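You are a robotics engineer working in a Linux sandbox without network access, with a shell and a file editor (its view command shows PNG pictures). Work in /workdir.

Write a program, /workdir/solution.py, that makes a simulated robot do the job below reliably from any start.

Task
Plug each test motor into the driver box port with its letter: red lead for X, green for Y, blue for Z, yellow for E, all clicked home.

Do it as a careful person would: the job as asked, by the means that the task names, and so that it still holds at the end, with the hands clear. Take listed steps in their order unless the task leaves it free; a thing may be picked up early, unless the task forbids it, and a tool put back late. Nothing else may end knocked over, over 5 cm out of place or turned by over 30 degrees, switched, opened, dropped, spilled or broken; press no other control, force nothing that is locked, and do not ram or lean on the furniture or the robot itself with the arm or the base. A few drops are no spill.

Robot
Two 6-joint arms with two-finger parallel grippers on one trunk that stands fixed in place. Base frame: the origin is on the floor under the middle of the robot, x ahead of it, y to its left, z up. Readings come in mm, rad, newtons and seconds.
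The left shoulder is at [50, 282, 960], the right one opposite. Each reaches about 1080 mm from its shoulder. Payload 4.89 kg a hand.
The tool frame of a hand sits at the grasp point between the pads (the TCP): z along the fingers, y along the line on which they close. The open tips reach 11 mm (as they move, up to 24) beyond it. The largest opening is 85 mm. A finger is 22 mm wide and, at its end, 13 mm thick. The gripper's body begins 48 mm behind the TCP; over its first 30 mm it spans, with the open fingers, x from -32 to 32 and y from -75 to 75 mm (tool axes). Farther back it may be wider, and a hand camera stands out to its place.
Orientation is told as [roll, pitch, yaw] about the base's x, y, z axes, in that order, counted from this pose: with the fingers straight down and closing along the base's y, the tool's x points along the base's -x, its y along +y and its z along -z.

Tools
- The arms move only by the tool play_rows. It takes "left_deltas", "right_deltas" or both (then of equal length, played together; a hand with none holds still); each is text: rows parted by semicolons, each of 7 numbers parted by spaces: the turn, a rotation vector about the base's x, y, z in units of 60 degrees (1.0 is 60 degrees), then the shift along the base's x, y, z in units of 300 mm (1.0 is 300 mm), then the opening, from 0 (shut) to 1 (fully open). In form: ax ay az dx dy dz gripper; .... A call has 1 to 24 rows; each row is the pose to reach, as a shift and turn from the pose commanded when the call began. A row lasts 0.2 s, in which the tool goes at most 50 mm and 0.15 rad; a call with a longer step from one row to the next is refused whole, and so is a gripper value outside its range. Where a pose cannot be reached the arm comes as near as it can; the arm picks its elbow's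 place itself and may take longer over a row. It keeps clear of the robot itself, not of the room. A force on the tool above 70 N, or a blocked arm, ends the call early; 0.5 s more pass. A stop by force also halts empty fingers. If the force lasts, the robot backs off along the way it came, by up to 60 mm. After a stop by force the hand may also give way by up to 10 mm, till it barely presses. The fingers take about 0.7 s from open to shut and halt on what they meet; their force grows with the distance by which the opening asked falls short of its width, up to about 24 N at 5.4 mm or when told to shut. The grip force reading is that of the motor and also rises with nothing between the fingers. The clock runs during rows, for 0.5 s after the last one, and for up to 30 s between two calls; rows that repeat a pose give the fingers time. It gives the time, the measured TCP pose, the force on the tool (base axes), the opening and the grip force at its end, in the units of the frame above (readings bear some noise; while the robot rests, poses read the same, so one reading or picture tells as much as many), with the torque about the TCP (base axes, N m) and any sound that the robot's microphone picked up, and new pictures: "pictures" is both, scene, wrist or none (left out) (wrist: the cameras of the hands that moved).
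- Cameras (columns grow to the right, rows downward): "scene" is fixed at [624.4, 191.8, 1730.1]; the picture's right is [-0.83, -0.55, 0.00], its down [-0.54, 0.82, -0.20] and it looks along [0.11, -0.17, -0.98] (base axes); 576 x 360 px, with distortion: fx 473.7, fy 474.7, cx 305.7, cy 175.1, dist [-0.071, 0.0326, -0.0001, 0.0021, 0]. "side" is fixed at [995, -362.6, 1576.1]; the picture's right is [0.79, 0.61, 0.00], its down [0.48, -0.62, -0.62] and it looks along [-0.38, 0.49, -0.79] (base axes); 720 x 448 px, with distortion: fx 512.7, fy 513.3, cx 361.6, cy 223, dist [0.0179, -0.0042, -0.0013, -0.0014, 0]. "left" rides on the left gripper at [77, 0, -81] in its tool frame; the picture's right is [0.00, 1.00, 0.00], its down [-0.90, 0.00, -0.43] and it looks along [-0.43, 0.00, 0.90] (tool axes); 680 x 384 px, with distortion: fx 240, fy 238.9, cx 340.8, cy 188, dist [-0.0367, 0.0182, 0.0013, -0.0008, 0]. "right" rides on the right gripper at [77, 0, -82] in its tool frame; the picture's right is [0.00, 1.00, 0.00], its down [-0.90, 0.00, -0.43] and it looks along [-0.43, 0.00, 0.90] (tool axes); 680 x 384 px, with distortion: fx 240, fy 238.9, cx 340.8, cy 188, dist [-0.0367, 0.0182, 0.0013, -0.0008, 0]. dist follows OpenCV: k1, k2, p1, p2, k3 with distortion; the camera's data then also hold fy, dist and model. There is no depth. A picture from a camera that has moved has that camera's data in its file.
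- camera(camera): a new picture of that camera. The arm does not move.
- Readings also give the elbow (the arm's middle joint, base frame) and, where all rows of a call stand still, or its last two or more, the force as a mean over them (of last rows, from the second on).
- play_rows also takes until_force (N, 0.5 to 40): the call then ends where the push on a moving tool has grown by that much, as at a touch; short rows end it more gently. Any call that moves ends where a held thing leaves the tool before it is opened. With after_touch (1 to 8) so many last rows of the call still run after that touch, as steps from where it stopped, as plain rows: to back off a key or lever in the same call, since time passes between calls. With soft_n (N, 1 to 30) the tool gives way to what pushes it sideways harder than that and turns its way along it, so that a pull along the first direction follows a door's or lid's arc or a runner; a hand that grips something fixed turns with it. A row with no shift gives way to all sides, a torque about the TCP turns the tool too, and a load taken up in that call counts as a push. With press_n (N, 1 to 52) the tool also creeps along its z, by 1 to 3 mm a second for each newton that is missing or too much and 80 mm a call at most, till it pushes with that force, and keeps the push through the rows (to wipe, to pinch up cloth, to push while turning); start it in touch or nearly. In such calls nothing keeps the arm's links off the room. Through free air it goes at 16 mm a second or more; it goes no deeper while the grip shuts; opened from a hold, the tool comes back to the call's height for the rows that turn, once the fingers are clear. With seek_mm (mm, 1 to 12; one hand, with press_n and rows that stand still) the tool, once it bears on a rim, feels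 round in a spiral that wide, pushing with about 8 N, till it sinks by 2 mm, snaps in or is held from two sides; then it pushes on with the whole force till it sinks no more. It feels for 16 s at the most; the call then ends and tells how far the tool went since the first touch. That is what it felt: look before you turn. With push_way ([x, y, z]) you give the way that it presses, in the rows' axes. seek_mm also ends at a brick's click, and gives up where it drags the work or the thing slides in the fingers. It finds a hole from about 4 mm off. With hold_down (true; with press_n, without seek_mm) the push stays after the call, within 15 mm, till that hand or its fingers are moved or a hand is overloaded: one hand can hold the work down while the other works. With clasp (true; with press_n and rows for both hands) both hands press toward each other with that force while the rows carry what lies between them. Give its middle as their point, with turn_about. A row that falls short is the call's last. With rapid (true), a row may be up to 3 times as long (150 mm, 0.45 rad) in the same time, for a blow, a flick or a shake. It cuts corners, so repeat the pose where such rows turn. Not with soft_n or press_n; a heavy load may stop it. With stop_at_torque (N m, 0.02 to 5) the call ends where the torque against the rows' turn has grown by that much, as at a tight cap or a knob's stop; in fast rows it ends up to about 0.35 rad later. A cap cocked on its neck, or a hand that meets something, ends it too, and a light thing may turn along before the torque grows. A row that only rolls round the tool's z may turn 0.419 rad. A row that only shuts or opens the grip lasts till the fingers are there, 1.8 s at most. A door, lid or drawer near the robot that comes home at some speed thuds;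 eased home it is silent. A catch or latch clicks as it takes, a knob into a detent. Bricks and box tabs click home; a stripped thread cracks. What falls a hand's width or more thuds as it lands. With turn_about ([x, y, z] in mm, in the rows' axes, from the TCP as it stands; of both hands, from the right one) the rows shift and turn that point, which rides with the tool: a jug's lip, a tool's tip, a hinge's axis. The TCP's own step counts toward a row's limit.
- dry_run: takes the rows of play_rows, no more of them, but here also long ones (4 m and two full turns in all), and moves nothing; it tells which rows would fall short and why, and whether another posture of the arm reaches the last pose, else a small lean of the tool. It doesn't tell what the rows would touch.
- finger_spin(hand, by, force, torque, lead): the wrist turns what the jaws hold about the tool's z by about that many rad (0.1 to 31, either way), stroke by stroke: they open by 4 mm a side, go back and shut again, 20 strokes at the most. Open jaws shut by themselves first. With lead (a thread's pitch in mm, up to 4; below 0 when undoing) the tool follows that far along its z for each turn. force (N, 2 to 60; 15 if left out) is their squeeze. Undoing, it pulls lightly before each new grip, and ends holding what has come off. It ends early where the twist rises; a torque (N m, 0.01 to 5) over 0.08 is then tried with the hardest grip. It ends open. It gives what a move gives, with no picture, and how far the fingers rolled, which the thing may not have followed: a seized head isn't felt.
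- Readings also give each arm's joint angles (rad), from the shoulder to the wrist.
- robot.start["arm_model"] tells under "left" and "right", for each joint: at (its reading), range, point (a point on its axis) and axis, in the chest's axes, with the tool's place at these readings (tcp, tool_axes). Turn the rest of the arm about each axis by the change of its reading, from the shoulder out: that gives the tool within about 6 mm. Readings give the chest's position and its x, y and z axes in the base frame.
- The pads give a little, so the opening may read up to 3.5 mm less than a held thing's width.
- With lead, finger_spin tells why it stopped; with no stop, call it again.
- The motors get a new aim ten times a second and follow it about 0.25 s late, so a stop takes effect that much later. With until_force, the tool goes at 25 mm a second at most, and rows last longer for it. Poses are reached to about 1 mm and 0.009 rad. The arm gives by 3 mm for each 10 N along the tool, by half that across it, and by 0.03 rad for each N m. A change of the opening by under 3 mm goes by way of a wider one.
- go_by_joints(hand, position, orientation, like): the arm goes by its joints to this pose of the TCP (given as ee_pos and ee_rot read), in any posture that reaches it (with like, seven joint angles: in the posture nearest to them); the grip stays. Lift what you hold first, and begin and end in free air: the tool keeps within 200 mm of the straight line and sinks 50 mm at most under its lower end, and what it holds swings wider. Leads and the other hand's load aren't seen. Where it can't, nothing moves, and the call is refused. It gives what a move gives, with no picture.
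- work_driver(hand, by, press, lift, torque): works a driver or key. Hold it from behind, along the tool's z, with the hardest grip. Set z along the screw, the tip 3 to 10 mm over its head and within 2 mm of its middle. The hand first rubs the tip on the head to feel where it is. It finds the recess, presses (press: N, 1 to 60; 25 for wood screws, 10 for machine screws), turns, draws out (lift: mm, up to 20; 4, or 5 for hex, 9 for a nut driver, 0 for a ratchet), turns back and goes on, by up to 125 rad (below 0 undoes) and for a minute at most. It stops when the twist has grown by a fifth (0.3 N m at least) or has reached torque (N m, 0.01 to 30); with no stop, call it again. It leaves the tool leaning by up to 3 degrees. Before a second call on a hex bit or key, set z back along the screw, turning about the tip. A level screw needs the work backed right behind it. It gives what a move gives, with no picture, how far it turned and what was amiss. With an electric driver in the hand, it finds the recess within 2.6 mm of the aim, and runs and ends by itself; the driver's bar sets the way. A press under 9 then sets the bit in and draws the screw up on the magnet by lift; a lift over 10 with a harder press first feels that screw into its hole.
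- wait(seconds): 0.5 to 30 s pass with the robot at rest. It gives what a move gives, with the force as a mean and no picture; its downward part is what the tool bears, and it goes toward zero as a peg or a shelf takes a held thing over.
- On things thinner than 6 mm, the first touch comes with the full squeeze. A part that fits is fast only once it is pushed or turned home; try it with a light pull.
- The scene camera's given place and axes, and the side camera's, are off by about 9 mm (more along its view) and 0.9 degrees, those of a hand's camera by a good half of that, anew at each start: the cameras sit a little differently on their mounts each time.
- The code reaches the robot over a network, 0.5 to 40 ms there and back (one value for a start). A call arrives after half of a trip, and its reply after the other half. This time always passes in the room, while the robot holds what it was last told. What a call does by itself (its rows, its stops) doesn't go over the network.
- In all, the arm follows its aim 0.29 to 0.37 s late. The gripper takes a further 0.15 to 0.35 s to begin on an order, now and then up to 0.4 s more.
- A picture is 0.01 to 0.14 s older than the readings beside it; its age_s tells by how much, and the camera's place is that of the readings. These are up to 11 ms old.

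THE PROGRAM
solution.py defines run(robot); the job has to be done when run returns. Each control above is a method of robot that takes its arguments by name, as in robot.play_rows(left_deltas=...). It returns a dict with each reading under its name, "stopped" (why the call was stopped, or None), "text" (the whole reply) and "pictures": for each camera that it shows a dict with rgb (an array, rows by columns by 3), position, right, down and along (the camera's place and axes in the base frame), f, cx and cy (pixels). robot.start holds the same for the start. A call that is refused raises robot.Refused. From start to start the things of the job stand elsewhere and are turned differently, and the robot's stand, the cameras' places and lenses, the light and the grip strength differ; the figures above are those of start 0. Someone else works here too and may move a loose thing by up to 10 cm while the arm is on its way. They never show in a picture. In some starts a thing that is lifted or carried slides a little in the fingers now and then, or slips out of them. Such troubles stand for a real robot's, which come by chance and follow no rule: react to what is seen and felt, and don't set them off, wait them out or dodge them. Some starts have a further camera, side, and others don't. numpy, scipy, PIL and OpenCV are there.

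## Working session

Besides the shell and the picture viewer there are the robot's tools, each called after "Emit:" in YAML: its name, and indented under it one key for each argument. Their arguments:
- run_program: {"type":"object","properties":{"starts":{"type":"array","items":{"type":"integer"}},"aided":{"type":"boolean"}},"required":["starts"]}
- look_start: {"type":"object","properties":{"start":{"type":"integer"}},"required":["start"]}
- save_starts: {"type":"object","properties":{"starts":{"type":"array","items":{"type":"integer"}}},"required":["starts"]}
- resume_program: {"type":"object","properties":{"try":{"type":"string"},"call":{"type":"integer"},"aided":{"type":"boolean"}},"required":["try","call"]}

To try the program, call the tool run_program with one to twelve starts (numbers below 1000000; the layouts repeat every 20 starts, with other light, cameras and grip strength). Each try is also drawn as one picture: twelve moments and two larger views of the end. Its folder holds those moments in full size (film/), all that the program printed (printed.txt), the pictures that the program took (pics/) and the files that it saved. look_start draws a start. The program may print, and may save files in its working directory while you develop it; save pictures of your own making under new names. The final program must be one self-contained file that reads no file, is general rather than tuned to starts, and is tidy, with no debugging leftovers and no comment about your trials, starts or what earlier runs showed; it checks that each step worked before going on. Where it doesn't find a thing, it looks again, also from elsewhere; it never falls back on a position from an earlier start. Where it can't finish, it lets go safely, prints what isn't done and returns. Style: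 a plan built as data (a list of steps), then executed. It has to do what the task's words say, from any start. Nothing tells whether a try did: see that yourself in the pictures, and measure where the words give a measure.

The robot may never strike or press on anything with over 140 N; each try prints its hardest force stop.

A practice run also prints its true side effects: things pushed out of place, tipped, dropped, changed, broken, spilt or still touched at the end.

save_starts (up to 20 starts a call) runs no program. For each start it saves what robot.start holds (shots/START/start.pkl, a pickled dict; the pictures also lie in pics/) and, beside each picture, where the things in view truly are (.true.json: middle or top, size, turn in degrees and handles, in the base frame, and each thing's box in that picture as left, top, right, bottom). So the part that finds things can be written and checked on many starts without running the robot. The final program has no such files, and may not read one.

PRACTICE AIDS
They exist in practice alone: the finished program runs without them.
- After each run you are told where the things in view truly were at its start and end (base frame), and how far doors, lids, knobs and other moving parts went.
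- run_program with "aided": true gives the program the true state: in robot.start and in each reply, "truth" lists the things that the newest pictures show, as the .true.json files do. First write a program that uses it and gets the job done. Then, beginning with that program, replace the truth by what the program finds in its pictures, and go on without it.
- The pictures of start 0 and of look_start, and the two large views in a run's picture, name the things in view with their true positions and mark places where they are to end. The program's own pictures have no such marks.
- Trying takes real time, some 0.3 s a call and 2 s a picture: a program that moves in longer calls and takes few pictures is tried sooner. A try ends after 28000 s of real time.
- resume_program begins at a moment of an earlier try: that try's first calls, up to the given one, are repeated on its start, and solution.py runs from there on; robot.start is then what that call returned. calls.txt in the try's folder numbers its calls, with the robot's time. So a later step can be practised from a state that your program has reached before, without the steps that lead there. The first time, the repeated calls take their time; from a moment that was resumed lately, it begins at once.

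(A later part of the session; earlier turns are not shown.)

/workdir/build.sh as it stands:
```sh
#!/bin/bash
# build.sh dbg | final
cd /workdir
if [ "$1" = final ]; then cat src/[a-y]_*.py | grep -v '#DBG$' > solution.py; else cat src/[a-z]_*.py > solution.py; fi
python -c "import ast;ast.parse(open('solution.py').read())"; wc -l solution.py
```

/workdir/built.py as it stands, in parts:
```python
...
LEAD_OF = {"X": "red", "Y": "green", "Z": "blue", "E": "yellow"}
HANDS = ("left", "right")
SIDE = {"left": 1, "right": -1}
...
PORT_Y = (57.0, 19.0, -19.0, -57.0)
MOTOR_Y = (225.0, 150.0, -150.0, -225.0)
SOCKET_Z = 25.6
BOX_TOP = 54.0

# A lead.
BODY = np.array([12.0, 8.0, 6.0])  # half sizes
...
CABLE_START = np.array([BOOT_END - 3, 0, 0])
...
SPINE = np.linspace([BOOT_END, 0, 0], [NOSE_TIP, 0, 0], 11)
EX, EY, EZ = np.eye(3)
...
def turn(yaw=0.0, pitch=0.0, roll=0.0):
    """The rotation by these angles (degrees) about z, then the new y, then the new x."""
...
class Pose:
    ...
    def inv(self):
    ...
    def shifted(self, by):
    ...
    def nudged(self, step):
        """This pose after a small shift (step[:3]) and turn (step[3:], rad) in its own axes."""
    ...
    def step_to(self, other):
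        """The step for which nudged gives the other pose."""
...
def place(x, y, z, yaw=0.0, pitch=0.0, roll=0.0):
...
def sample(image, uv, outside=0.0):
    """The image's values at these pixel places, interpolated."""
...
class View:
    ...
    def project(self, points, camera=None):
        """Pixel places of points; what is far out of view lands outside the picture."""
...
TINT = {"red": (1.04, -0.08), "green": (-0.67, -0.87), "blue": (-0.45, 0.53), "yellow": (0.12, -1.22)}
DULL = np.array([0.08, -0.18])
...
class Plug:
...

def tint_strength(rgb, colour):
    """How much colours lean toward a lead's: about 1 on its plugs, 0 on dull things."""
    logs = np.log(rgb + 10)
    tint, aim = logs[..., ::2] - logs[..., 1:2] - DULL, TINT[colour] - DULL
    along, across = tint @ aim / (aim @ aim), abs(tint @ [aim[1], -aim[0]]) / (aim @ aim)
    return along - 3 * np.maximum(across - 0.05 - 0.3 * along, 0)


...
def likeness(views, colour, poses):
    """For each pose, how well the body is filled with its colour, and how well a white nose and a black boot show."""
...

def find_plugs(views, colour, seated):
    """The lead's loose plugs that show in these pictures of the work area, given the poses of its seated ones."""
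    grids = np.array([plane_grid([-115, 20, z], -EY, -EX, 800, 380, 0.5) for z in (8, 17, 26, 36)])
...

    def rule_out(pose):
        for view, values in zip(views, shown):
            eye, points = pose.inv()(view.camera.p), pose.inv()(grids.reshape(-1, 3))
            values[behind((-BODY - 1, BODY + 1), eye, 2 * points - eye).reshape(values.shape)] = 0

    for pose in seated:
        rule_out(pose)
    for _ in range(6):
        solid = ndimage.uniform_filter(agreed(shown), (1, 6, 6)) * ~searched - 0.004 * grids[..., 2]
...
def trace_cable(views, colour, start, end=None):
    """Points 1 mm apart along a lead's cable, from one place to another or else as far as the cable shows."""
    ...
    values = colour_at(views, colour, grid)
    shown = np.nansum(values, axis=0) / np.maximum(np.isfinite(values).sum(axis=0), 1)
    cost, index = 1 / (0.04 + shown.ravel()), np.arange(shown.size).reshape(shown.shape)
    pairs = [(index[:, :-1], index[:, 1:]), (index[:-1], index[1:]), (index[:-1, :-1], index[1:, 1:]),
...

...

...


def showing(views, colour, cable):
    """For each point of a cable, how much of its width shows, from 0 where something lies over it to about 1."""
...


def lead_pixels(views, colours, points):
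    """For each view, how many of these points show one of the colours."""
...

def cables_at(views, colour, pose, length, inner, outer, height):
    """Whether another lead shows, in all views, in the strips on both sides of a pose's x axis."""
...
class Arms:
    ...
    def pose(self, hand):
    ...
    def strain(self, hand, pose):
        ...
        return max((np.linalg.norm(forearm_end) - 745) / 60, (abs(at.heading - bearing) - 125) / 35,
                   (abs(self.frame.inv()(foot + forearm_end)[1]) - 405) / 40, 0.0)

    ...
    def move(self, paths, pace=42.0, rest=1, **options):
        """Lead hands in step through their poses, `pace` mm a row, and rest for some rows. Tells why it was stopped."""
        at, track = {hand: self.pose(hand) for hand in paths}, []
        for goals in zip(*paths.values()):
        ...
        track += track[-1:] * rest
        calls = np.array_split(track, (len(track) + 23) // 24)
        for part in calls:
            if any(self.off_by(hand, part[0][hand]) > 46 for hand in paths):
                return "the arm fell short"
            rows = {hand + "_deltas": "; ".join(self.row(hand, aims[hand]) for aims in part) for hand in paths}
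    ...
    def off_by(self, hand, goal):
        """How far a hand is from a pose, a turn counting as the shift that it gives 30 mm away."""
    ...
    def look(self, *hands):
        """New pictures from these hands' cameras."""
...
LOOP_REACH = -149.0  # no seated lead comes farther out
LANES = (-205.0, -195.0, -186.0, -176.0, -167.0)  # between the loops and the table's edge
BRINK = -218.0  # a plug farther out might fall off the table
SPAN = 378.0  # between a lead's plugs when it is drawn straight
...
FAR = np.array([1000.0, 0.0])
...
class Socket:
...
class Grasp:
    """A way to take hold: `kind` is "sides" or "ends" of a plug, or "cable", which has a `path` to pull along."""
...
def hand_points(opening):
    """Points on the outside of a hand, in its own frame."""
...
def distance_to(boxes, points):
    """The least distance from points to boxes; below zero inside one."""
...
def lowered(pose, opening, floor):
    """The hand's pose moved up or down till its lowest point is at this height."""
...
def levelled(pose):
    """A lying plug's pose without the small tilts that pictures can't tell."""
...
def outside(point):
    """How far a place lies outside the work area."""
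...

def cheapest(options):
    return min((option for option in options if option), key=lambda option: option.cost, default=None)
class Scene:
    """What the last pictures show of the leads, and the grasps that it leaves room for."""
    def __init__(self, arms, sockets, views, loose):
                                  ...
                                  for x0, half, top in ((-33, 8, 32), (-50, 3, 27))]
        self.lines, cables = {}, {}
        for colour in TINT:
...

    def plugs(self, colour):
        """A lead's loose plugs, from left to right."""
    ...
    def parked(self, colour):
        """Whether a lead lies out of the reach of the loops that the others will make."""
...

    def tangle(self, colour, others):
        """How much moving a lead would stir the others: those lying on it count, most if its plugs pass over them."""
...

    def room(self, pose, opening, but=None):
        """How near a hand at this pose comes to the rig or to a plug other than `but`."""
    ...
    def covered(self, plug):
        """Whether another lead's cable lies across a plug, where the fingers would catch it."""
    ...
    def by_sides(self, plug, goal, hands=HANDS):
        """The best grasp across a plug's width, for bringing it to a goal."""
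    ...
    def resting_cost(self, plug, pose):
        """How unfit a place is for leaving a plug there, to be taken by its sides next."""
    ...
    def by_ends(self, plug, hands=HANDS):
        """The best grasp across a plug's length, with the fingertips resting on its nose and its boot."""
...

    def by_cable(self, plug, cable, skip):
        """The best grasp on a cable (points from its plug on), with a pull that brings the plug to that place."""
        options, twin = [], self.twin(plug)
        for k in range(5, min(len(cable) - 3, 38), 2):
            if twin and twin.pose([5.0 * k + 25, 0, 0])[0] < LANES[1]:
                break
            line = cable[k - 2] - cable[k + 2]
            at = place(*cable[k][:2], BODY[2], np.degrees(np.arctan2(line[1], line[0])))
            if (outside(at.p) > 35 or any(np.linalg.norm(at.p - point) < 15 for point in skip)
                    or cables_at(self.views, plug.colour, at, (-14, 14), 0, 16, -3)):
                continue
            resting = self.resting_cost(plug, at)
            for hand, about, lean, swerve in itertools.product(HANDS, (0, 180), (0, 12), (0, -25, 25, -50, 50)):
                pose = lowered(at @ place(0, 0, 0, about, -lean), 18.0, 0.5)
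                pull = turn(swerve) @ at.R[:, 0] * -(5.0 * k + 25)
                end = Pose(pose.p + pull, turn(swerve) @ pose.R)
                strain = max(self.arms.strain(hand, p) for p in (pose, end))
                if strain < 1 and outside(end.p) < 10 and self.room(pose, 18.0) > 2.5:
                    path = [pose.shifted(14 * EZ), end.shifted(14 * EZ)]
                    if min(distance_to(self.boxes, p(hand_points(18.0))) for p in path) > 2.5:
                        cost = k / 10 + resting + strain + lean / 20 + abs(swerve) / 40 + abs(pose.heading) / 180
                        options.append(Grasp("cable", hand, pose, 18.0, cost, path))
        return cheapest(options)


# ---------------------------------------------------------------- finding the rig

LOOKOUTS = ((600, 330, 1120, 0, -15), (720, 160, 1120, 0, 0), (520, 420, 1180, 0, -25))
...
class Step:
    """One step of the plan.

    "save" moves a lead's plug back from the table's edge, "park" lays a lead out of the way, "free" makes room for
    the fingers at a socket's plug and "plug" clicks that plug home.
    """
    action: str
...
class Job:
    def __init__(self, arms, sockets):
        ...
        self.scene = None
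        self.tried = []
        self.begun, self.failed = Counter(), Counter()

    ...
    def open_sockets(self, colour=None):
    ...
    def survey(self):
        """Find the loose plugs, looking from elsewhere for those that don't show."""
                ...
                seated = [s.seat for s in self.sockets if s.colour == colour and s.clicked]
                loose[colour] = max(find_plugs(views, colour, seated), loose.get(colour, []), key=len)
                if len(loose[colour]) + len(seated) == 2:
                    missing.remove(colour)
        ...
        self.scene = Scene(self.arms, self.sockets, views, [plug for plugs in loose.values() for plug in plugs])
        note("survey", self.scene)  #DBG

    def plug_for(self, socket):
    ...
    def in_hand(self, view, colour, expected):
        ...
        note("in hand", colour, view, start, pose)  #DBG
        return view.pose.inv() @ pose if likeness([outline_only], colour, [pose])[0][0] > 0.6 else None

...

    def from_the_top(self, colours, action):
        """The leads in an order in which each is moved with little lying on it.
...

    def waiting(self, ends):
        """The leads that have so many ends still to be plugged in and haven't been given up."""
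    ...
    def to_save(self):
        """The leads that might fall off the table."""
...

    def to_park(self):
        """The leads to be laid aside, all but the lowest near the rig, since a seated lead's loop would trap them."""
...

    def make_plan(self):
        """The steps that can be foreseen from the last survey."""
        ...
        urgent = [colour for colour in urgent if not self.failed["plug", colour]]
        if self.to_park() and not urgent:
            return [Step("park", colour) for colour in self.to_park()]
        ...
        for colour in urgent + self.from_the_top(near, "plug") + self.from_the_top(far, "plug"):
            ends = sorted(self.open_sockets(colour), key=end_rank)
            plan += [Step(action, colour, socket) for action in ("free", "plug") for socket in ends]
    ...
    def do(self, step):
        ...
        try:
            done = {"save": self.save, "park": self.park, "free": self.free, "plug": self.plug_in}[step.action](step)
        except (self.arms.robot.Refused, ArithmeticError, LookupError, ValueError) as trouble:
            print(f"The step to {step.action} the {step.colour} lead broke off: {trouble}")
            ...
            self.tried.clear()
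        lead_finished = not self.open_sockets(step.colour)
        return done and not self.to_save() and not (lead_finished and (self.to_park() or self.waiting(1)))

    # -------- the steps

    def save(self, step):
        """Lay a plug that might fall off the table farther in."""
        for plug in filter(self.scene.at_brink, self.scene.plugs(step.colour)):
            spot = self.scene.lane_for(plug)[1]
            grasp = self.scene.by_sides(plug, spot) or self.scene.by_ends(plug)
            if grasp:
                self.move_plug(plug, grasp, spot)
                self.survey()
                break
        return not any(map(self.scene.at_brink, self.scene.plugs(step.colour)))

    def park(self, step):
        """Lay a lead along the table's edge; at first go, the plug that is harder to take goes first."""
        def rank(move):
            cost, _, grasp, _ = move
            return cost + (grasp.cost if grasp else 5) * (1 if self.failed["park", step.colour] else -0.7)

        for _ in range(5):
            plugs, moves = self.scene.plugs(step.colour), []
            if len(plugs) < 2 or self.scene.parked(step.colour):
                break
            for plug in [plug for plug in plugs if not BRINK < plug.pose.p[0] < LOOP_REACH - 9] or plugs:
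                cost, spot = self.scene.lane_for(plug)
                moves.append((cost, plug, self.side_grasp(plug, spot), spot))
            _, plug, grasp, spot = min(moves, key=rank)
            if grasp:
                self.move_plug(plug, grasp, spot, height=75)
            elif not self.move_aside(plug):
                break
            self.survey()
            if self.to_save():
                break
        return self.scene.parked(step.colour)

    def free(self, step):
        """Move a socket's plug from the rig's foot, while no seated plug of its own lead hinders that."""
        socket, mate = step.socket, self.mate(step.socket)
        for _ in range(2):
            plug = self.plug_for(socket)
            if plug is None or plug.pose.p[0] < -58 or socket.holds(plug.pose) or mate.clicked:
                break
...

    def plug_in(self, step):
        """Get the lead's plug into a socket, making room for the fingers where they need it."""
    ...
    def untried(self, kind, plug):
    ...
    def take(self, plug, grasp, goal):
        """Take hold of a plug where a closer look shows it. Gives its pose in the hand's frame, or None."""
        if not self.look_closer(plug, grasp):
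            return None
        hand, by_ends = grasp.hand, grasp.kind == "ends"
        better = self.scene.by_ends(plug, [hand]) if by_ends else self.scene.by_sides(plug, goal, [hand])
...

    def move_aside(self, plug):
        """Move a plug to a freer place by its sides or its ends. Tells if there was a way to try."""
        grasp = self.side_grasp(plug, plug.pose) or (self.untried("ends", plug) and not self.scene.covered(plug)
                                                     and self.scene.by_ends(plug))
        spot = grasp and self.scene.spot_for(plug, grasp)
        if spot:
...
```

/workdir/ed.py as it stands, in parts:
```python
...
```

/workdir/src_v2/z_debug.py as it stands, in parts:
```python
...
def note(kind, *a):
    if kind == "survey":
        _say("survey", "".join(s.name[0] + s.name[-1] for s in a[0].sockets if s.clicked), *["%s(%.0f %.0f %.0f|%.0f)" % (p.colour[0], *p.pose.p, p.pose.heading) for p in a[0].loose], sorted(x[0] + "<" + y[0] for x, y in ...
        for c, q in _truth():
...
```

```bash
cd /workdir && cat > e1.py <<'E'
def exp(a):
    socks=[Socket(n+' '+l,LEAD_OF[l],y) for n,ys,ls in (('port',PORT_Y,'XYZE'),('motor',MOTOR_Y,'YEXZ')) for y,l in zip(ys,ls)]
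    socks[6].clicked=True
    j=Job(a,socks); j.survey()
    def slide(h,c,k,by,force):
        plug=j.scene.plugs(c)[k]; ly=levelled(plug.pose)
        g=Grasp('top',h,ly@place(0,0,6),3.0,0)
        j.hover(g); a.grip[h]=0
        a.move({h:[g.pose.shifted(12*EZ)]},rest=3)
        a.move({h:[g.pose.shifted(-6*EZ)]},pace=1.5,until_force=force)
        a.look(h); _say('   true',[ _e(t[1]) for t in _truth(c)])
        p=a.pose(h)
        a.move({h:[p.shifted(by)]},pace=4)
        a.look(h); _say('   true',[ _e(t[1]) for t in _truth(c)])
        a.move({h:[a.pose(h).shifted(60*EZ)]}); j.survey()
    slide('left','red',0,[50,10,0],3)
    slide('left','yellow',0,[30,30,0],2)
    slide('right','green',1,[40,0,0],4)
    slide('right','blue',1,[0,-30,0],2)
E
python mkexp.py runs/015_start111 e1.py
```

```text
(no output)
```

Emit:
resume_program:
  try: "015_start111"
  call: 55
  aided: true

```text
start 111: the program ran to its end; ended at 233 s after 37 calls; force stops 0; side effects: none; picture: runs/016_start111/film.png
truly, at the start (base frame, mm): red motor lead middle [835.0, 122.0, 744.0]; red plug middle [778.0, 302.0, 746.0], turned 14.0 degrees; red plug middle [881.0, -60.0, 746.0], turned -172.0 degrees; green motor lead middle [715.0, 74.0, 742.0]; green plug middle [725.0, 264.0, 746.0], turned -6.0 degrees; green plug middle [720.0, -115.0, 746.0], turned -177.0 degrees; blue motor lead middle [726.0, 145.0, 744.0]; blue plug middle [701.0, 331.0, 746.0], turned 3.0 degrees; blue plug middle [741.0, -42.0, 746.0], turned 175.0 degrees; yellow motor lead middle [847.0, 139.0, 742.0]; yellow plug middle [837.0, 325.0, 746.0], turned 10.0 degrees; yellow plug middle [838.0, -50.0, 746.0], turned -178.0 degrees; flank rib middle [737.0, -303.0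, 778.0], turned -90.0 degrees; chest rib middle [849.0, -303.0, 781.0], turned -90.0 degrees; loin rib middle [737.0, -395.0, 773.0], turned -90.0 degrees; neck frill middle [905.0, -307.0, 780.0], turned -90.0 degrees
truly, at the end (base frame, mm): red motor lead middle [767.0, 44.0, 751.0]; red plug middle [741.0, 226.0, 746.0], turned -2.0 degrees; red plug middle [880.0, -80.0, 766.0], turned -90.0 degrees; green motor lead middle [723.0, 74.0, 742.0]; green plug middle [728.0, 263.0, 746.0], turned 1.0 degrees; green plug middle [722.0, -116.0, 746.0], turned -179.0 degrees; blue motor lead middle [694.0, 135.0, 742.0]; blue plug middle [702.0, 325.0, 746.0], turned -1.0 degrees; blue plug middle [683.0, -54.0, 746.0], turned 176.0 degrees; yellow motor lead middle [719.0, 0.0, 745.0]; yellow plug middle [720.0, 185.0, 746.0], turned 11.0 degrees; yellow plug middle [703.0, -188.0, 746.0], turned -179.0 degrees; flank rib middle [737.0, -303.0, 778.0], turned -90.0 degrees; chest rib middle [849.0, -303.0, 781.0], turned -90.0 degrees; neck frill middle [905.0, -307.0, 780.0], turned -90.0 degrees; loin rib middle [737.0, -395.0, 773.0], turned -90.0 degrees
```

```bash
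cd /workdir && cut -c1-170 runs/016_start111/log.txt | grep -v "l(-105"
```

```text
   #1 149.3 l(-104.8 101.1 200.1|-0 -0 -10) off [0.2 1.1 0.1] F[-0.1 -0.3 -0. ] o21.6 r(-105.2 -99.5 199.8|0 0 10) off [-0.2  0.5 -0.2] F[ 0.  -0.1 -0. ] o23.0 {'pictures
survey mX r(-147 155 4|87) g(-160 191 4|90) g(-168 -183 5|-88) b(-187 253 5|93) b(-205 -120 6|-92) y(-172 109 5|108) y(-185 -254 6|-88) ['g<r', 'g<y', 'r<g', 'r<y', 'y<r'
   #2 155.5 l(-145.9 155.6 58.6|87 0 0) off [ 1.   0.9 -1.4] F[ 0.2 -0.  -0.4] o3.8 r(-189.6 -295.4 231.9|0 -0 -0) off [ 0.4 -0.4  1.9] F[ 0.2  0.6 -0.2] o23.0   
   #3 156.4 l(-145.7 155.7 58.8|87 0 -0) off [0.1 0.1 0.2] F[ 0.1 -0.3 -0.2] o3.8 {'pictures': 'wrist'}  
   #4 157.8 l(-145.8 155.9 23.3|87 -0 0) off [ 1.   1.1 -0.7] F[ 0.4 -0.1 -0.5] o0.3   
   #5 160.5 l(-147.6 154.4 11.1|87 0 -0) off [-0.7 -0.3  5.1] F[-0.9  0.3  0.7] o0.3 {'until_force': 3} stopped in row 11 (left hand): the force on the tool changed by as
   #6 161.3 l(-148.6 154.8 11.4|87 -0 -0) off [-1.1  0.3  0.3] F[-0.4  0.1  0.2] o0.3 {'pictures': 'wrist'}  
   true ['(-147.2 154.3 5.5|86 0 0)', '(-12.0 -149.8 25.6|-0 1 0)']
   #7 164.8 l(-97.8 165.0 11.7|87 -0 -0) off [0.9 0.2 0.3] F[0.2 0.9 0.2] o0.3   
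   #8 165.6 l(-97.8 165.0 11.8|87 -0 -0) off [-0.1 -0.   0.1] F[-0.2 -0.3 -0.3] o0.3 {'pictures': 'wrist'}  
   true ['(-147.2 154.3 5.5|86 0 0)', '(-12.0 -149.8 25.6|-0 1 0)']
   #9 166.8 l(-97.9 164.9 73.4|87 -0 -0) off [-0.1 -0.1  1.6] F[-0.5 -0.3 -0.1] o0.3   
   #10 170.2 l(-106.5 100.1 199.1|-0 0 -10) off [-1.5  0.1 -0.9] F[-0.1 -0.2  0.3] o0.3 r(-105.6 -100.4 199.1|0 0 10) off [-0.6 -0.4 -0.9] F[-0.   0.5 -0.1] o23.0 {'pictu
survey mX r(-147 155 5|87) g(-160 191 4|90) g(-168 -183 5|-90) b(-187 253 5|86) b(-205 -120 6|-92) y(-172 108 6|109) y(-185 -254 6|-88) ['g<r', 'g<y', 'r<g', 'r<y', 'y<r'
   #11 177.1 l(-170.9 108.0 60.1|108 0 0) off [ 1.4 -0.5  0.1] F[-0.  -0.2 -0.5] o2.0 r(-190.0 -295.3 231.3|0 -0 -0) off [ 0.  -0.3  1.3] F[ 0.3  1.2 -0.8] o23.0   
   #12 177.9 l(-171.0 107.9 60.5|108 0 0) off [-0.1 -0.1  0.4] F[-0.1 -0.  -0.1] o2.0 {'pictures': 'wrist'}  
   #13 179.3 l(-171.7 108.9 23.6|108 0 0) off [ 0.6  0.4 -0.4] F[ 0.2 -0.3 -0.3] o0.0   
   #14 181.9 l(-173.1 108.2 11.7|108 0 0) off [-0.8 -0.3  5.7] F[0.2 0.5 0.6] o0.0 {'until_force': 2} stopped in row 10 (left hand): the force on the tool changed by as m
   #15 182.7 l(-173.1 108.2 11.7|108 0 0) off [0. 0. 0.] F[-0.3  0.4  0.8] o0.0 {'pictures': 'wrist'}  
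   true ['(-171.7 108.4 5.6|107 1 0)', '(-185.1 -252.7 5.5|-89 0 0)']
   #16 185.8 l(-142.8 138.7 11.8|109 0 -0) off [0.3 0.5 0.1] F[-0.1  0.6  0. ] o0.0   
   #17 186.6 l(-142.8 138.8 11.9|109 0 -1) off [0.  0.  0.1] F[ 0.1 -0.1  0.2] o0.0 {'pictures': 'wrist'}  
   true ['(-167.1 111.3 5.8|101 3 0)', '(-185.1 -253.7 5.5|-89 0 0)']
   #18 187.8 l(-143.9 140.1 73.7|109 0 -1) off [-1.1  1.3  1.8] F[ 0.4 -0.  -0.3] o0.0   
   #19 191.8 l(-103.6 98.2 197.4|-0 -0 -10) off [ 1.4 -1.8 -2.6] F[ 0.   0.1 -0.2] o0.0 r(-103.9 -99.9 200.1|0 0 10) off [1.1 0.1 0.1] F[ 0.4 -0.  -0.1] o23.0 {'pictures'
survey mX r(-147 153 5|90) g(-159 191 4|92) g(-168 -183 5|-87) b(-187 253 5|86) b(-205 -120 6|-92) y(-167 112 5|102) y(-185 -254 6|-87) ['g<r', 'g<y', 'r<g', 'r<y', 'y<r'
   #20 198.2 l(-189.0 295.1 230.4|-0 0 -0) off [1.  0.1 0.4] F[-0.2 -0.4 -1.2] o0.0 r(-169.3 -183.1 59.2|-87 0 0) off [-1.6 -0.3 -0.8] F[ 0.   0.2 -0.9] o3.5   
   #21 199.0 r(-169.3 -183.2 59.2|-87 0 0) off [-0.  -0.1  0. ] F[-0.2 -0.2  0.2] o3.5 {'pictures': 'wrist'}  
   #22 200.4 r(-168.6 -182.5 22.8|-87 -0 0) off [-0.8  0.3 -1.2] F[ 0.3  0.  -0.2] o0.0   
   #23 203.5 r(-166.9 -182.7 11.2|-87 -0 -0) off [0.9 0.1 5.2] F[-0.9 -1.   0.8] o0.0 {'until_force': 4} stopped in row 13 (right hand): the force on the tool changed by 
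   #24 204.3 r(-166.8 -182.7 11.2|-87 -0 -0) off [ 0.1 -0.   0. ] F[-0.3  0.   0.1] o0.0 {'pictures': 'wrist'}  
   true ['(-159.8 190.2 5.5|91 0 0)', '(-168.1 -181.8 5.5|-89 0 0)']
   #25 207.4 r(-127.2 -182.6 10.5|-87 -0 -0) off [-0.4  0.1 -0.7] F[-0.5  0.3  0.3] o0.0   
   #26 208.2 r(-127.2 -182.7 10.6|-87 -0 -0) off [-0.  -0.1  0.1] F[-0.2 -0.3  0. ] o0.0 {'pictures': 'wrist'}  
   true ['(-159.8 189.2 5.5|91 0 0)', '(-166.1 -181.8 5.5|-89 0 0)']
   #27 209.4 r(-127.8 -181.9 70.8|-87 -0 -0) off [-0.6  0.8  0.2] F[ 0.7  0.5 -0.1] o0.0   
   #28 212.8 l(-104.8 99.2 200.2|-0 0 -10) off [ 0.2 -0.8  0.2] F[ 0.5 -0.5  0. ] o0.0 r(-104.2 -100.3 200.0|-0 0 10) off [ 0.8 -0.3 -0. ] F[-0.2 -0.1  0.1] o0.0 {'pictur
survey mX r(-147 152 5|89) g(-159 190 4|93) g(-166 -183 6|-91) b(-187 252 6|93) b(-205 -120 7|-92) y(-167 111 6|102) y(-185 -254 6|-87) ['g<r', 'g<y', 'r<g', 'r<y', 'y<r'
   #29 219.3 l(-190.4 296.3 231.0|-0 0 -0) off [-0.4  1.3  1. ] F[-0.1 -0.2  0.2] o0.0 r(-203.6 -120.3 60.6|-92 -0 0) off [ 1.2 -0.4  0.6] F[0.1 0.1 0.9] o2.1   
   #30 220.2 r(-203.7 -120.3 60.7|-92 -0 0) off [-0.1  0.   0.1] F[-0.2  0.  -0. ] o2.1 {'pictures': 'wrist'}  
   #31 221.6 r(-206.5 -120.7 25.3|-92 0 -0) off [-1.7 -0.8  1.3] F[ 0.4 -0.2 -0.2] o0.0   
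   #32 224.2 r(-204.1 -119.9 11.3|-92 0 -0) off [ 0.7 -0.1  5.3] F[-1.   0.1  0.2] o0.0 {'until_force': 2} stopped in row 11 (right hand): the force on the tool changed b
   #33 225.1 r(-204.1 -119.9 11.3|-92 0 -0) off [0. 0. 0.] F[ 0.1 -0.   0.2] o0.0 {'pictures': 'wrist'}  
   true ['(-185.9 251.3 5.5|89 0 0)', '(-204.8 -119.7 5.5|-93 0 0)']
   #34 227.5 r(-204.3 -148.4 11.7|-92 0 -0) off [-0.2  1.5  0.4] F[-0.4  0.2  0.5] o0.0   
   #35 228.3 r(-204.4 -148.3 11.7|-92 0 -0) off [-0.1  0.1  0. ] F[ 0.1  0.1 -0.4] o0.0 {'pictures': 'wrist'}  
   true ['(-185.9 251.3 5.5|89 0 0)', '(-204.7 -119.7 5.5|-94 0 0)']
   #36 229.6 r(-204.6 -150.4 71.3|-92 0 -0) off [-0.2 -2.1 -0.4] F[-0.5  0.   0.2] o0.0   
survey mX r(-147 152 5|90) g(-159 191 5|92) g(-165 -183 5|-91) b(-187 253 5|86) b(-205 -120 6|-93) y(-167 112 6|102) y(-185 -254 6|-88) ['g<r', 'g<y', 'r<g', 'r<y', 'y<r'
```

```bash
cd /workdir && python - <<'E'
from ed import *
sub('e1.py',"a.move({h:[p.shifted(by)]},pace=4)","a.move({h:[p.shifted(by)]},pace=4,press_n=force) if c in('red','blue') else a.move({h:[p.shifted(-force*EZ/2),p.shifted(by-force*EZ/2)]},pace=4)")
E
python mkexp.py runs/015_start111 e1.py
```

```text
(no output)
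```

Emit:
resume_program:
  try: "015_start111"
  call: 55
  aided: true

```text
start 111: the program ran to its end; ended at 234 s after 37 calls; force stops 0; side effects: none; picture: runs/017_start111/film.png
truly, at the start (base frame, mm): red motor lead middle [835.0, 122.0, 744.0]; red plug middle [778.0, 302.0, 746.0], turned 14.0 degrees; red plug middle [881.0, -60.0, 746.0], turned -172.0 degrees; green motor lead middle [715.0, 74.0, 742.0]; green plug middle [725.0, 264.0, 746.0], turned -6.0 degrees; green plug middle [720.0, -115.0, 746.0], turned -177.0 degrees; blue motor lead middle [726.0, 145.0, 744.0]; blue plug middle [701.0, 331.0, 746.0], turned 3.0 degrees; blue plug middle [741.0, -42.0, 746.0], turned 175.0 degrees; yellow motor lead middle [847.0, 139.0, 742.0]; yellow plug middle [837.0, 325.0, 746.0], turned 10.0 degrees; yellow plug middle [838.0, -50.0, 746.0], turned -178.0 degrees; flank rib middle [737.0, -303.0, 778.0], turned -90.0 degrees; chest rib middle [849.0, -303.0, 781.0], turned -90.0 degrees; loin rib middle [737.0, -395.0, 773.0], turned -90.0 degrees; neck frill middle [905.0, -307.0, 780.0], turned -90.0 degrees
truly, at the end (base frame, mm): red motor lead middle [768.0, 44.0, 750.0]; red plug middle [748.0, 225.0, 746.0], turned -6.0 degrees; red plug middle [880.0, -80.0, 766.0], turned -90.0 degrees; green motor lead middle [727.0, 73.0, 742.0]; green plug middle [728.0, 263.0, 746.0], turned 2.0 degrees; green plug middle [734.0, -116.0, 746.0], turned -175.0 degrees; blue motor lead middle [694.0, 128.0, 742.0]; blue plug middle [701.0, 318.0, 746.0], turned -1.0 degrees; blue plug middle [684.0, -62.0, 746.0], turned 178.0 degrees; yellow motor lead middle [722.0, 0.0, 745.0]; yellow plug middle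 [721.0, 186.0, 746.0], turned 11.0 degrees; yellow plug middle [703.0, -188.0, 746.0], turned 177.0 degrees; flank rib middle [737.0, -303.0, 778.0], turned -90.0 degrees; chest rib middle [849.0, -303.0, 781.0], turned -90.0 degrees; neck frill middle [905.0, -307.0, 780.0], turned -90.0 degrees; loin rib middle [737.0, -395.0, 773.0], turned -90.0 degrees
```

```bash
cd /workdir && cut -c1-130 runs/017_start111/log.txt | grep -B2 "true" | grep -v -e "^--" -e until_force
```

```text
   #6 161.6 l(-148.2 154.5 11.4|87 0 0) off [0.1 0.  0. ] F[-0.2  0.4  0.4] o0.0 {'pictures': 'wrist'}  
   true ['(-147.2 154.3 5.5|86 0 0)', '(-12.0 -149.8 25.6|-0 1 0)']
   #7 165.0 l(-98.1 165.5 3.3|87 0 0) off [ 0.1  1.  -8.1] F[-0.9  0.1 -0.7] o0.0 {'press_n': 3}  
   #8 165.8 l(-98.2 165.4 3.3|87 0 0) off [-0.1 -0.1  0. ] F[ 0.1  0.  -0.1] o0.0 {'pictures': 'wrist'}  
   true ['(-140.3 153.3 5.5|84 0 0)', '(-12.0 -149.8 25.6|-0 1 0)']
   #15 183.2 l(-171.8 108.5 11.8|109 -0 -0) off [-1.1  0.1  0.3] F[ 0.2 -0.1  0.9] o0.1 {'pictures': 'wrist'}  
   true ['(-172.7 108.4 5.6|108 1 0)', '(-185.1 -252.7 5.5|-89 0 0)']
   #16 186.4 l(-141.2 138.4 11.4|109 -0 -0) off [ 0.6 -0.1  0.6] F[-0.  -0.9  0.1] o0.1   
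   #17 187.2 l(-141.2 138.3 11.6|109 -0 -0) off [ 0.  -0.1  0.2] F[ 0.  -0.3  0. ] o0.1 {'pictures': 'wrist'}  
   true ['(-166.1 112.3 5.8|101 3 0)', '(-185.1 -252.7 5.5|-89 0 0)']
   #24 204.8 r(-168.6 -183.3 11.4|-91 0 -0) off [0.1 0.1 0. ] F[0.1 0.1 0. ] o0.1 {'pictures': 'wrist'}  
   true ['(-159.8 190.2 5.5|91 0 0)', '(-168.1 -181.8 5.5|-89 0 0)']
   #25 208.0 r(-128.0 -182.4 8.5|-91 0 -0) off [ 0.6  0.9 -0.9] F[-0.5  0.2 -0.4] o0.1   
   #26 208.8 r(-128.0 -182.4 8.8|-91 0 -0) off [0.  0.  0.3] F[-0.  -0.1  0. ] o0.1 {'pictures': 'wrist'}  
   true ['(-159.7 189.2 5.5|92 0 0)', '(-154.3 -181.8 5.5|-85 0 0)']
   #33 226.0 r(-205.5 -119.6 11.3|-92 -0 0) off [ 0.6 -0.8  0. ] F[-0.1  0.1 -0. ] o0.1 {'pictures': 'wrist'}  
   true ['(-185.9 251.3 5.5|89 0 0)', '(-204.8 -119.7 5.5|-93 0 0)']
   #34 228.4 r(-205.5 -149.6 11.2|-91 0 0) off [-0.  -0.  -0.1] F[-0.1 -0.3  1.2] o0.1 {'press_n': 2}  
   #35 229.3 r(-205.4 -149.5 11.2|-91 0 0) off [ 0.1  0.1 -0. ] F[-0.8 -0.3  1.9] o0.1 {'pictures': 'wrist'}  
   true ['(-186.9 244.3 5.5|89 0 0)', '(-203.8 -127.7 5.5|-92 0 0)']
```

```bash
cd /workdir && cat runs/01[2-5]_*/log.txt | grep "^ closer" | awk '{print $(NF-1), $NF, $2}' | sort -n | head -12 | tr '\n' ';'; echo; cat runs/01[2-5]_*/log.txt | grep -c "^ closer"; cat runs/01[2-5]_*/log.txt | grep "^ closer" | awk '{print $NF}' | sort -n | head -12 | tr '\n' ' '
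cp -r src src_v3
python - <<'E'
from ed import *
# crossing test
between(C,"def showing(","def lead_pixels(",'''def showing(views, colour, other, cable):
    """For each view and point of a cable, how well it shows: about 1 when bare and 0 with the other lead on it."""
    run, shown = np.gradient(cable, axis=0), []
    across = np.cross(EZ, run) / np.linalg.norm(run, axis=1)[:, None]
    for view in views:
        tint = tints(sample(view.rgb, view.project(cable[:, None] + np.arange(-7, 7.1, 0.5)[:, None] * across[:, None])))
        rivals = np.median(tint[:, [0, -1]], axis=(0, 1)), np.array(TINT[other])
        shares = [(tint - rival) @ (TINT[colour] - rival) / np.sum((TINT[colour] - rival) ** 2) for rival in rivals]
        best = np.min(shares, axis=0).max(axis=1)
        shown.append(best / max(np.median(best), 0.1))
    return np.array(shown)


''')
sub(C,'''def tint_strength(rgb, colour):''','''def tints(rgb):
    logs = np.log(rgb + 10)
    return logs[..., ::2] - logs[..., 1:2]


def tint_strength(rgb, colour):''')
sub(C,'''    logs = np.log(rgb + 10)
    tint, aim = logs[..., ::2] - logs[..., 1:2] - DULL, TINT[colour] - DULL
''','''    tint, aim = tints(rgb) - DULL, TINT[colour] - DULL
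''')
sub(C,'''    shown = np.nansum(values, axis=0) / np.maximum(np.isfinite(values).sum(axis=0), 1)
''','''    shown = np.nansum(values, axis=0) / np.maximum(np.isfinite(values).sum(axis=0), 1) * (grid[..., 0] > TABLE_EDGE)
''')
sub(H,"BOX_TOP = 54.0\n","BOX_TOP = 54.0\nTABLE_EDGE = -238.0\n")
# arms
sub(A,'''(abs(self.frame.inv()(foot + forearm_end)[1]) - 405) / 40, 0.0)''','''(abs(self.frame.inv()(foot + forearm_end)[1]) - 405) / 40, (-SIDE[hand] * pose.p[1] - 70) / 100, 0.0)''')
between(A,"        at, track = {hand","        calls = np.array_split",'''        def rows_between(starts, goals, shift, spin):
            steps = np.array([starts[hand].step_to(goals[hand]).reshape(2, 3) for hand in paths])
            return 1 + int(np.max(np.linalg.norm(steps, axis=2) / [shift, spin]))

        at, track = {hand: self.pose(hand) for hand in paths}, []
        for poses in zip(*paths.values()):
            goals = dict(zip(paths, poses))
            count = rows_between(at, goals, pace, 0.13)
            track += [{hand: at[hand].nudged(at[hand].step_to(goals[hand]) * (k + 1) / count) for hand in paths}
                      for k in range(count)]
            at = goals
        track += track[-1:] * rest
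''')
sub(A,'''            if any(self.off_by(hand, part[0][hand]) > 46 for hand in paths):
''','''            if rows_between({hand: self.pose(hand) for hand in paths}, part[0], 46, 0.148) > 1:
''')
sub(G,"[pose])[0][0] > 0.6 else None","[pose])[0][0] > 0.25 else None")
E
```

```text
0.78 0.78 blue;0.80 0.75 blue;0.88 0.87 yellow;0.88 1.00 yellow;0.88 1.00 yellow;0.90 0.29 yellow;0.90 1.00 yellow;0.90 1.00 yellow;0.90 1.00 yellow;0.91 1.00 yellow;0.91 1.00 yellow;0.92 0.38 yellow;
232
0.29 0.38 0.50 0.58 0.68 0.69 0.71 0.74 0.74 0.75 0.75 0.75 
```

```bash
cd /workdir && python - <<'E'
from ed import *
# ---- leads: covered plugs are remembered
sub(C,'''def find_plugs(views, colour, seated):
    """The lead's loose plugs that show in these pictures of the work area, given the poses of its seated ones."""''',
'''def find_plugs(views, colour, seated, earlier=()):
    """The lead's loose plugs that show in these pictures of the work area, given the poses of its seated ones.

    A plug that was seen earlier is also known where its colour still shows from under another lead.
    """''')
sub(C,'''            rule_out(pose)
    return plugs
''','''            rule_out(pose)
    for plug in earlier:
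        apart = all(np.linalg.norm(plug.pose.p - other.pose.p) > 60 for other in plugs)
        if (len(plugs) + len(seated) < 2 and apart and likeness(views, colour, [plug.pose])[0][0] > 0.15
                and cables_at(views, colour, plug.pose, (-11, 9), 0, 9, 6)):
            plugs.append(plug)
    return plugs
''')
sub(G,'''                loose[colour] = max(find_plugs(views, colour, seated), loose.get(colour, []), key=len)
''','''                found = find_plugs(views, colour, seated, self.scene.plugs(colour) if self.scene else ())
                loose[colour] = max(found, loose.get(colour, []), key=len)
''')
# ---- scene
sub(F,'''def cheapest(''','''def in_lane(pose):
    return BRINK < pose.p[0] < LOOP_REACH - 9


def laid_from(start, x, length):
    """The pose of a plug that lies at this x, a length to the left of its lead's other plug (or, below 0, right)."""
    y = start.p[1] + np.sign(length) * np.sqrt(length ** 2 - (x - start.p[0]) ** 2)
    return place(x, y, BODY[2], np.degrees(np.arctan2(y - start.p[1], x - start.p[0])))


def cheapest(''')
between(F,"        self.lines, cables = {}, {}","    def plugs(self",'''        self.cables, self.lines = {}, {}
        for colour in TINT:
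            ends = self.ends(colour)
            if len(ends) == 2 and self.plugs(colour):
                cable = self.cables[colour] = trace_cable(views, colour, *(end(CABLE_START) for end in ends))
                self.lines[colour] = np.vstack([ends[0](SPINE[::-1]), cable[::3], ends[1](SPINE)])[:, :2]
        traced = [colour for colour, cable in self.cables.items() if len(cable) > 20]
        self.under = {pair for pair in itertools.permutations(traced, 2) if self.lies_under(*pair)}

    def lies_under(self, colour, other):
        """Whether the other lead lies on this one's cable or on one of its loose plugs."""
        def least(a, b, points):
            cable = self.cables[a][4:-4]
            near = cdist(cable[:, :2], points).min(axis=1) < 5
            return showing(self.views, a, b, cable)[:, near].min(axis=1).mean() if near.any() else np.nan

        own, theirs = least(colour, other, self.lines[other]), least(other, colour, self.lines[colour])
        bodies = np.vstack([plug.pose(SPINE[3:-3])[:, :2] for plug in self.plugs(colour)])
        return (own < 0.55 and not own > theirs + 0.3) or least(other, colour, bodies) > 0.6

    def pile(self, stack):
        """Where leads touch that were laid down in a known order, trust that order over the pictures."""
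        for low, high in itertools.combinations([colour for colour in stack if colour in self.lines], 2):
            if cdist(self.lines[low], self.lines[high]).min() < 6:
                self.under = self.under - {(high, low)} | {(low, high)}

''')
between(F,"    def tangle(self","    def room(self",'''    def depth(self, colour):
        """How far a lead's loose plugs lie from the rig."""
        return -np.mean([plug.pose.p[0] for plug in self.plugs(colour)] or [0])

    def hooks(self, plug, way, others):
        """How many of the other leads lie on a plug's lead where the plug would pass over them, going along x."""
        over = [self.lines[other].T for other in others if (plug.colour, other) in self.under]
        return sum(((abs(y - plug.pose.p[1]) < 30) & (way * (x - plug.pose.p[0]) > -8)).any() for x, y in over)

    def tangle(self, colour, way, others):
        """How much it would stir the others to move a lead toward the rig (way 1) or away from it (-1)."""
        over = sum((colour, other) in self.under for other in others)
        return over + 2 * sum(self.hooks(plug, way, others) for plug in self.plugs(colour))

    def lane_for(self, plug, least_pull=0):
        """The cost of laying a lead along the table's edge, beginning with this plug, and the plug's place for that.

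        The lead is swung about its other plug or drawn along; if it were pushed, that plug would be shoved away.
        """
        here, there, line = plug.pose, self.twin(plug).pose, self.lines[plug.colour][:, 0]
        way = np.copysign(1, here.p[1] - there.p[1])
        others = [other for other in self.lines if other != plug.colour]
        near = [self.lines[other] for other in others if not self.parked(other)]
        cables, waiting = np.vstack([self.lines[other] for other in others] + [FAR]), np.vstack(near + [FAR])
        bodies = np.vstack([other.pose(SPINE)[:, :2] for other in self.loose if other.colour != plug.colour] + [FAR])
        bow = (line - np.linspace(line[0], line[-1], len(line))).max()
        lane = min(lane_before(len(near)), max(LOOP_REACH - 8 - bow, LANES[1]))

        def move_cost(start, end):
            spine = end(SPINE)[:, :2]
            return (2.5 + np.linalg.norm(end.p - start.p) / 150 + outside(end.p) / 3 + max(LANES[1] - end.p[0], 0) / 10
                    + max(26 - cdist(spine, cables).min(), 0) / 6 + max(36 - cdist(spine, bodies).min(), 0) / 2)

        def chord_cost(a, b):
            chord = np.linspace(a.p[:2], b.p[:2], 96)
            return (abs(chord[:, 0].mean() - lane) / 25 + (cdist(chord, cables).min(axis=1) < 10).sum() / 25
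                    + 2 * (cdist(chord, waiting).min() < 5) + 3 * (cdist(chord, bodies).min() < 14))

        options = []
        for x, pull in itertools.product(LANES, range(least_pull, 151, 15)):
            spot = laid_from(there, x, way * (SPAN + pull))
            drawn = there.shifted((spot.p - there.p) * pull / (SPAN + pull))
            ends = [laid_from(spot, other_x, -way * SPAN) for other_x in LANES]
            rest = [move_cost(drawn, end) + chord_cost(spot, end) for end in ends]
            if in_lane(drawn):
                rest.append(chord_cost(spot, drawn) + (move_cost(drawn, drawn) - 2.5 if pull else 0))
            options.append((move_cost(here, spot) + pull / 80 + min(rest), spot))
        return min(options, key=lambda option: option[0])

    def inland_for(self, plug):
        """A place for a plug between the lanes and the rig, with its lead swung about its other plug."""
        there = self.twin(plug).pose
        spots = [laid_from(there, x, np.copysign(SPAN, plug.pose.p[1] - there.p[1])) for x in (-125, -110, -95)]
        return min(spots, key=lambda spot: self.resting_cost(plug, spot) + spot.p[0] / 30)

''')
sub(F,'''def laid_from(''','''def lane_before(count):
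    """The lane for a lead that is parked while so many others still lie near the rig; the last of them stays there."""
    return LANES[-1] - 19 * max(count - 1, 0)


def laid_from(''')
between(F,"    def by_cable(self","",'''    def by_cable(self, plug, cable, skip):
        """The best grasp on a cable (points 5 mm apart from its plug on), with a pull that frees the plug."""
        def along(k):
            line = cable[max(k - 2, 0)] - cable[k + 2]
            return place(*cable[k][:2], BODY[2], np.degrees(np.arctan2(line[1], line[0])))

        twin, pulls, options = self.twin(plug), {}, []
        for k in range(3, min(len(cable) - 3, 16), 3):
            shoved = twin.pose([5.0 * k + 25, 0, 0]) if twin else along(k).p
            if shoved[0] > LANES[1] or not twin:
                pulls[k] = self.resting_cost(plug, along(k)) + outside(shoved) / 10 + k / 10
        for k in range(5, min(len(cable) - 3, 38), 2):
            at, short = along(k), min((j for j in pulls if j <= k), key=pulls.get, default=None)
            if (short is None or outside(at.p) > 35 or any(np.linalg.norm(at.p - point) < 15 for point in skip)
                    or cables_at(self.views, plug.colour, at, (-14, 14), 0, 16, -3)):
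                continue
            for hand, about, lean, swerve in itertools.product(HANDS, (0, 180), (0, 12), (0, -25, 25, -50, 50)):
                pose = lowered(at @ place(0, 0, 0, about, -lean), 18.0, 0.5)
                end = Pose(pose.p - turn(swerve) @ at.R[:, 0] * (5.0 * short + 25), turn(swerve) @ pose.R)
                strain = max(self.arms.strain(hand, p) for p in (pose, end))
                if strain < 1 and outside(end.p) < 10 and self.room(pose, 18.0) > 2.5:
                    path = [pose.shifted(14 * EZ), end.shifted(14 * EZ)]
                    if min(distance_to(self.boxes, p(hand_points(18.0))) for p in path) > 2.5:
                        cost = pulls[short] + k / 20 + strain + lean / 20 + abs(swerve) / 40 + abs(pose.heading) / 180
                        options.append(Grasp("cable", hand, pose, 18.0, cost, path))
        return cheapest(options)
''')
# ---- job
sub(G,'''    "save" moves a lead's plug back from the table's edge, "park" lays a lead out of the way, "free" makes room for
    the fingers at a socket's plug and "plug" clicks that plug home.
''','''    "save" moves a lead's plug back from the table's edge, "fetch" takes one out of the lanes where other leads are to
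    lie, "park" lays a lead in a lane, "free" makes room for the fingers at a socket's plug and "plug" clicks it home.
''')
sub(G,'''        self.tried = []
''','''        self.stack = []  # the parked leads, the lowest first
        self.tried = []
''')
sub(G,'''        note("survey", self.scene)  #DBG
''','''        self.restack()
        note("survey", self.scene, self.stack)  #DBG

    def restack(self):
        """Note which leads have left the lanes, and which have come to lie there, on top of the others."""
        def astray(colour, slack):
            return any(plug.pose.p[0] > LOOP_REACH + slack and abs(plug.pose.p[1]) < 260
                       for plug in self.scene.plugs(colour))

        loose = self.waiting(2)
        self.stack = [colour for colour in self.stack if colour in loose and not astray(colour, 15)]
        new = [colour for colour in loose if colour not in self.stack
               and (self.scene.parked(colour) or (self.begun["touch up", colour] and not astray(colour, -5)))]
        self.stack += self.from_the_top(new)[::-1]
        self.scene.pile(self.stack)
''')
between(G,"    def from_the_top(self","    def waiting(self",'''    def from_the_top(self, colours):
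        """The leads in an order for plugging in: those with the least lying on them first, then those near the rig."""
        def rank(colour):
            hidden = len(self.scene.ends(colour)) < 2
            return (self.scene.tangle(colour, 1, left) + 4 * (hidden + self.failed["plug", colour])
                    + self.scene.depth(colour) / 300)

        order, left = [], list(colours)
        while left:
            order.append(min(left, key=rank))
            left.remove(order[-1])
        return order

''')
between(G,"    def to_park(self","    def make_plan(self",'''    def parking(self):
        """The steps that lay aside all leads near the rig but one, since a seated lead's loop would trap them."""
        def in_the_way(order):
            return [plug for k, colour in enumerate(order) for plug in scene.plugs(colour)
                    if k and plug.pose.p[0] < lane_before(len(order) - k) + 25]

        def cost(order):
            total = sum(1 + 2 * scene.hooks(plug, 1, near) for plug in in_the_way(order))
            for k, colour in enumerate(order):
                later, trouble = order[k + 1:], self.failed["park", colour] + (colour not in scene.lines)
                total += scene.tangle(colour, -1, later) + len(later) * (2 * trouble - scene.depth(colour) / 600)
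            return total

        scene, near = self.scene, [colour for colour in self.waiting(2) if colour not in self.stack]
        order = min(itertools.permutations(near), key=cost)
        parks = [colour for colour in order[:-1] if colour in scene.lines and self.begun["park", colour] < 3]
        fetches = {plug.colour: None for plug in in_the_way(order) if parks and scene.twin(plug)
                   and not scene.hooks(plug, 1, near) and self.begun["fetch", plug.colour] < 2}
        return [Step("fetch", colour) for colour in fetches] + [Step("park", colour) for colour in parks]

''')
between(G,"        if self.to_park() and not urgent:","            ends = sorted(self.open",'''        if self.parking() and not urgent:
            return self.parking()
        rest = [colour for colour in self.waiting(1) + self.waiting(2) if colour not in urgent]
        near = [colour for colour in rest if colour not in self.stack and self.failed["plug", colour] < 2]
        far = [colour for colour in rest if colour not in near]
        plan = []
        for colour in urgent + self.from_the_top(near) + self.from_the_top(far):
''')
sub(G,'''            done = {"save": self.save, "park": self.park, "free": self.free, "plug": self.plug_in}[step.action](step)
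''','''            done = getattr(self, step.action)(step)
''')
sub(G,"    def plug_in(self, step):","    def plug(self, step):")
sub(G,'''        lead_finished = not self.open_sockets(step.colour)
        return done and not self.to_save() and not (lead_finished and (self.to_park() or self.waiting(1)))
''','''        return done and not self.to_save() and bool(self.open_sockets(step.colour))
''')
between(G,"    def save(self, step):","    def free(self, step):",'''    def save(self, step):
        """Lay a plug that might fall off the table farther in."""
        for plug in filter(self.scene.at_brink, self.scene.plugs(step.colour)):
            if self.shift(plug, self.scene.lane_for(plug)[1]):
                break
        return not any(map(self.scene.at_brink, self.scene.plugs(step.colour)))

    def fetch(self, step):
        """Lay a lead's plugs between the lanes and the rig."""
        def outer():
            return [plug for plug in self.scene.plugs(step.colour) if plug.pose.p[0] < LANES[-1] + 25]

        for _ in range(2):
            if not any(self.shift(plug, self.scene.inland_for(plug)) for plug in outer() if self.scene.twin(plug)):
                break
        return not outer()

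    def park(self, step):
        """Lay a lead along the table's edge; at first go, the plug that is harder to take goes first."""
        def rank(move):
            cost, _, grasp, _ = move
            return cost + (grasp.cost if grasp else 5) * (1 if self.failed["park", step.colour] else -0.7)

        for _ in range(6):
            plugs, moves = self.scene.plugs(step.colour), []
            if len(plugs) < 2 or step.colour in self.stack:
                break
            astray = [plug for plug in plugs if not in_lane(plug.pose)]
            self.begun["touch up", step.colour] += not astray
            for plug in astray or plugs:
                cost, spot = self.scene.lane_for(plug)
                moves.append((cost, plug, self.side_grasp(plug, spot), spot))
            _, plug, grasp, spot = min(moves, key=rank)
            if grasp:
                self.move_plug(plug, grasp, spot, height=75)
            elif astray and not (self.move_aside(plug) or self.tow(plug) or self.make_room(step.colour, [plug])):
                break
            self.survey()
            if self.to_save():
                break
        return step.colour in self.stack

''')
sub(G,'''    def move_aside(self, plug):
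        """Move a plug to a freer place by its sides or its ends. Tells if there was a way to try."""
        grasp = self.side_grasp(plug, plug.pose) or (self.untried("ends", plug) and not self.scene.covered(plug)
                                                     and self.scene.by_ends(plug))
''','''    def shift(self, plug, spot):
        """Lay a plug at a spot, by its sides or its ends, and look again. Tells if there was a way to try."""
        grasp = self.scene.by_sides(plug, spot) or self.scene.by_ends(plug)
        if grasp:
            self.move_plug(plug, grasp, spot, height=40)
            self.survey()
        return bool(grasp)

    def tow(self, plug):
        """Draw a plug along by laying its lead's other plug in a lane. Tells if there was a way to try."""
        twin = self.scene.twin(plug)
        spot = self.scene.lane_for(twin, least_pull=60)[1]
        grasp = outside(spot.p) < 10 and self.side_grasp(twin, spot)
        if grasp:
            self.move_plug(twin, grasp, spot, height=40)
        return bool(grasp)

    def move_aside(self, plug):
        """Move a plug to a freer place by its sides or its ends. Tells if there was a way to try."""
        grasp = self.side_grasp(plug, plug.pose) or (self.untried("ends", plug) and not self.scene.covered(plug)
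                                                     and self.scene.by_ends(plug))
''')
sub(G,'''        if not self.look_closer(plug, grasp):
            return None
''','''        seen_at = plug.pose.p
        if not self.look_closer(plug, grasp):
            self.tried.append((grasp.kind, seen_at))
            return None
''')
sub(Z,'''sorted(x[0] + "<" + y[0] for x, y in a[0].under))''','''*sorted(x[0] + "<" + y[0] for x, y in a[0].under), "[" + "".join(c[0] for c in a[1]) + "]")''')
E
./build.sh dbg; awk 'length>120{print FILENAME": "FNR}' src/[a-y]*.py
cat > t18.py <<'E'
from top import *
seen=set()
st=pickle.load(open('shots/0/start.pkl','rb'))
for d in sorted(glob.glob('runs/0*_start*'))[::-1]:
    k=int(d.split('start')[-1])%20
    if k in seen or int(d[5:8]) in(14,16,17) or int(d[5:8])<8: continue
    try: n,V,r=surveys(d)[0]
    except Exception: continue
    if n>8: continue
    seen.add(k); rec,rig,m=load(d); a=arms_of(r,rig,m); a.robot.start=st
    S=[Socket(nm+' '+l,LEAD_OF[l],y) for nm,ls,ys in(('port','XYZE',PORT_Y),('motor','YEXZ',MOTOR_Y)) for l,y in zip(ls,ys)]
    j=Job(a,S); t=time.time(); j.scene=Scene(a,S,V,[p for c in TINT for p in find_plugs(V,c,[])]); j.restack(); t1=time.time(); plan=j.make_plan()
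    print(k,len(j.scene.loose),*sorted(x[0]+'<'+y[0] for x,y in j.scene.under),[c[0] for c in j.stack],*[s.action[:2]+'-'+s.colour[0] for s in plan],'| stuck',[(p.colour[0],*p.pose.p[:2].round()) for p in j.scene.loose if not j.side_grasp(p,p.pose) and (j.scene.covered(p) or not j.scene.by_ends(p))],round(t1-t,1))
E
python t18.py | sed 's/np.float64//g'
```

```text
1637 solution.py
src/c_leads.py: 212
19 8 b<r y<r ['g'] pa-r pa-b | stuck [] 3.2
16 8 b<r g<b r<y y<g [] sa-g | stuck [] 2.8
15 8 b<r g<y [] pa-r pa-b pa-y | stuck [] 3.3
13 8 ['g'] pa-b pa-r | stuck [] 2.8
11 8 g<b y<r ['g'] pa-b pa-r | stuck [('r', (-7.0), (-126.0))] 2.8
10 8 r<y ['g'] pa-b pa-y | stuck [] 2.9
8 8 g<r g<y r<y [] pa-b pa-y pa-r | stuck [] 2.7
6 8 y<b ['g'] pa-b pa-y | stuck [] 2.7
5 8 ['g', 'b'] pa-r | stuck [] 2.8
2 8 ['g'] pa-b pa-y | stuck [] 2.7
1 8 b<g [] pa-b pa-g pa-r | stuck [] 2.6
0 8 b<y ['g'] pa-r pa-y | stuck [('y', (-8.0), (205.0))] 3.0
7 8 ['b', 'g'] pa-r | stuck [] 2.8
4 8 [] pa-g pa-b pa-r | stuck [] 2.8
3 8 [] pa-g pa-b pa-r | stuck [] 3.1
```

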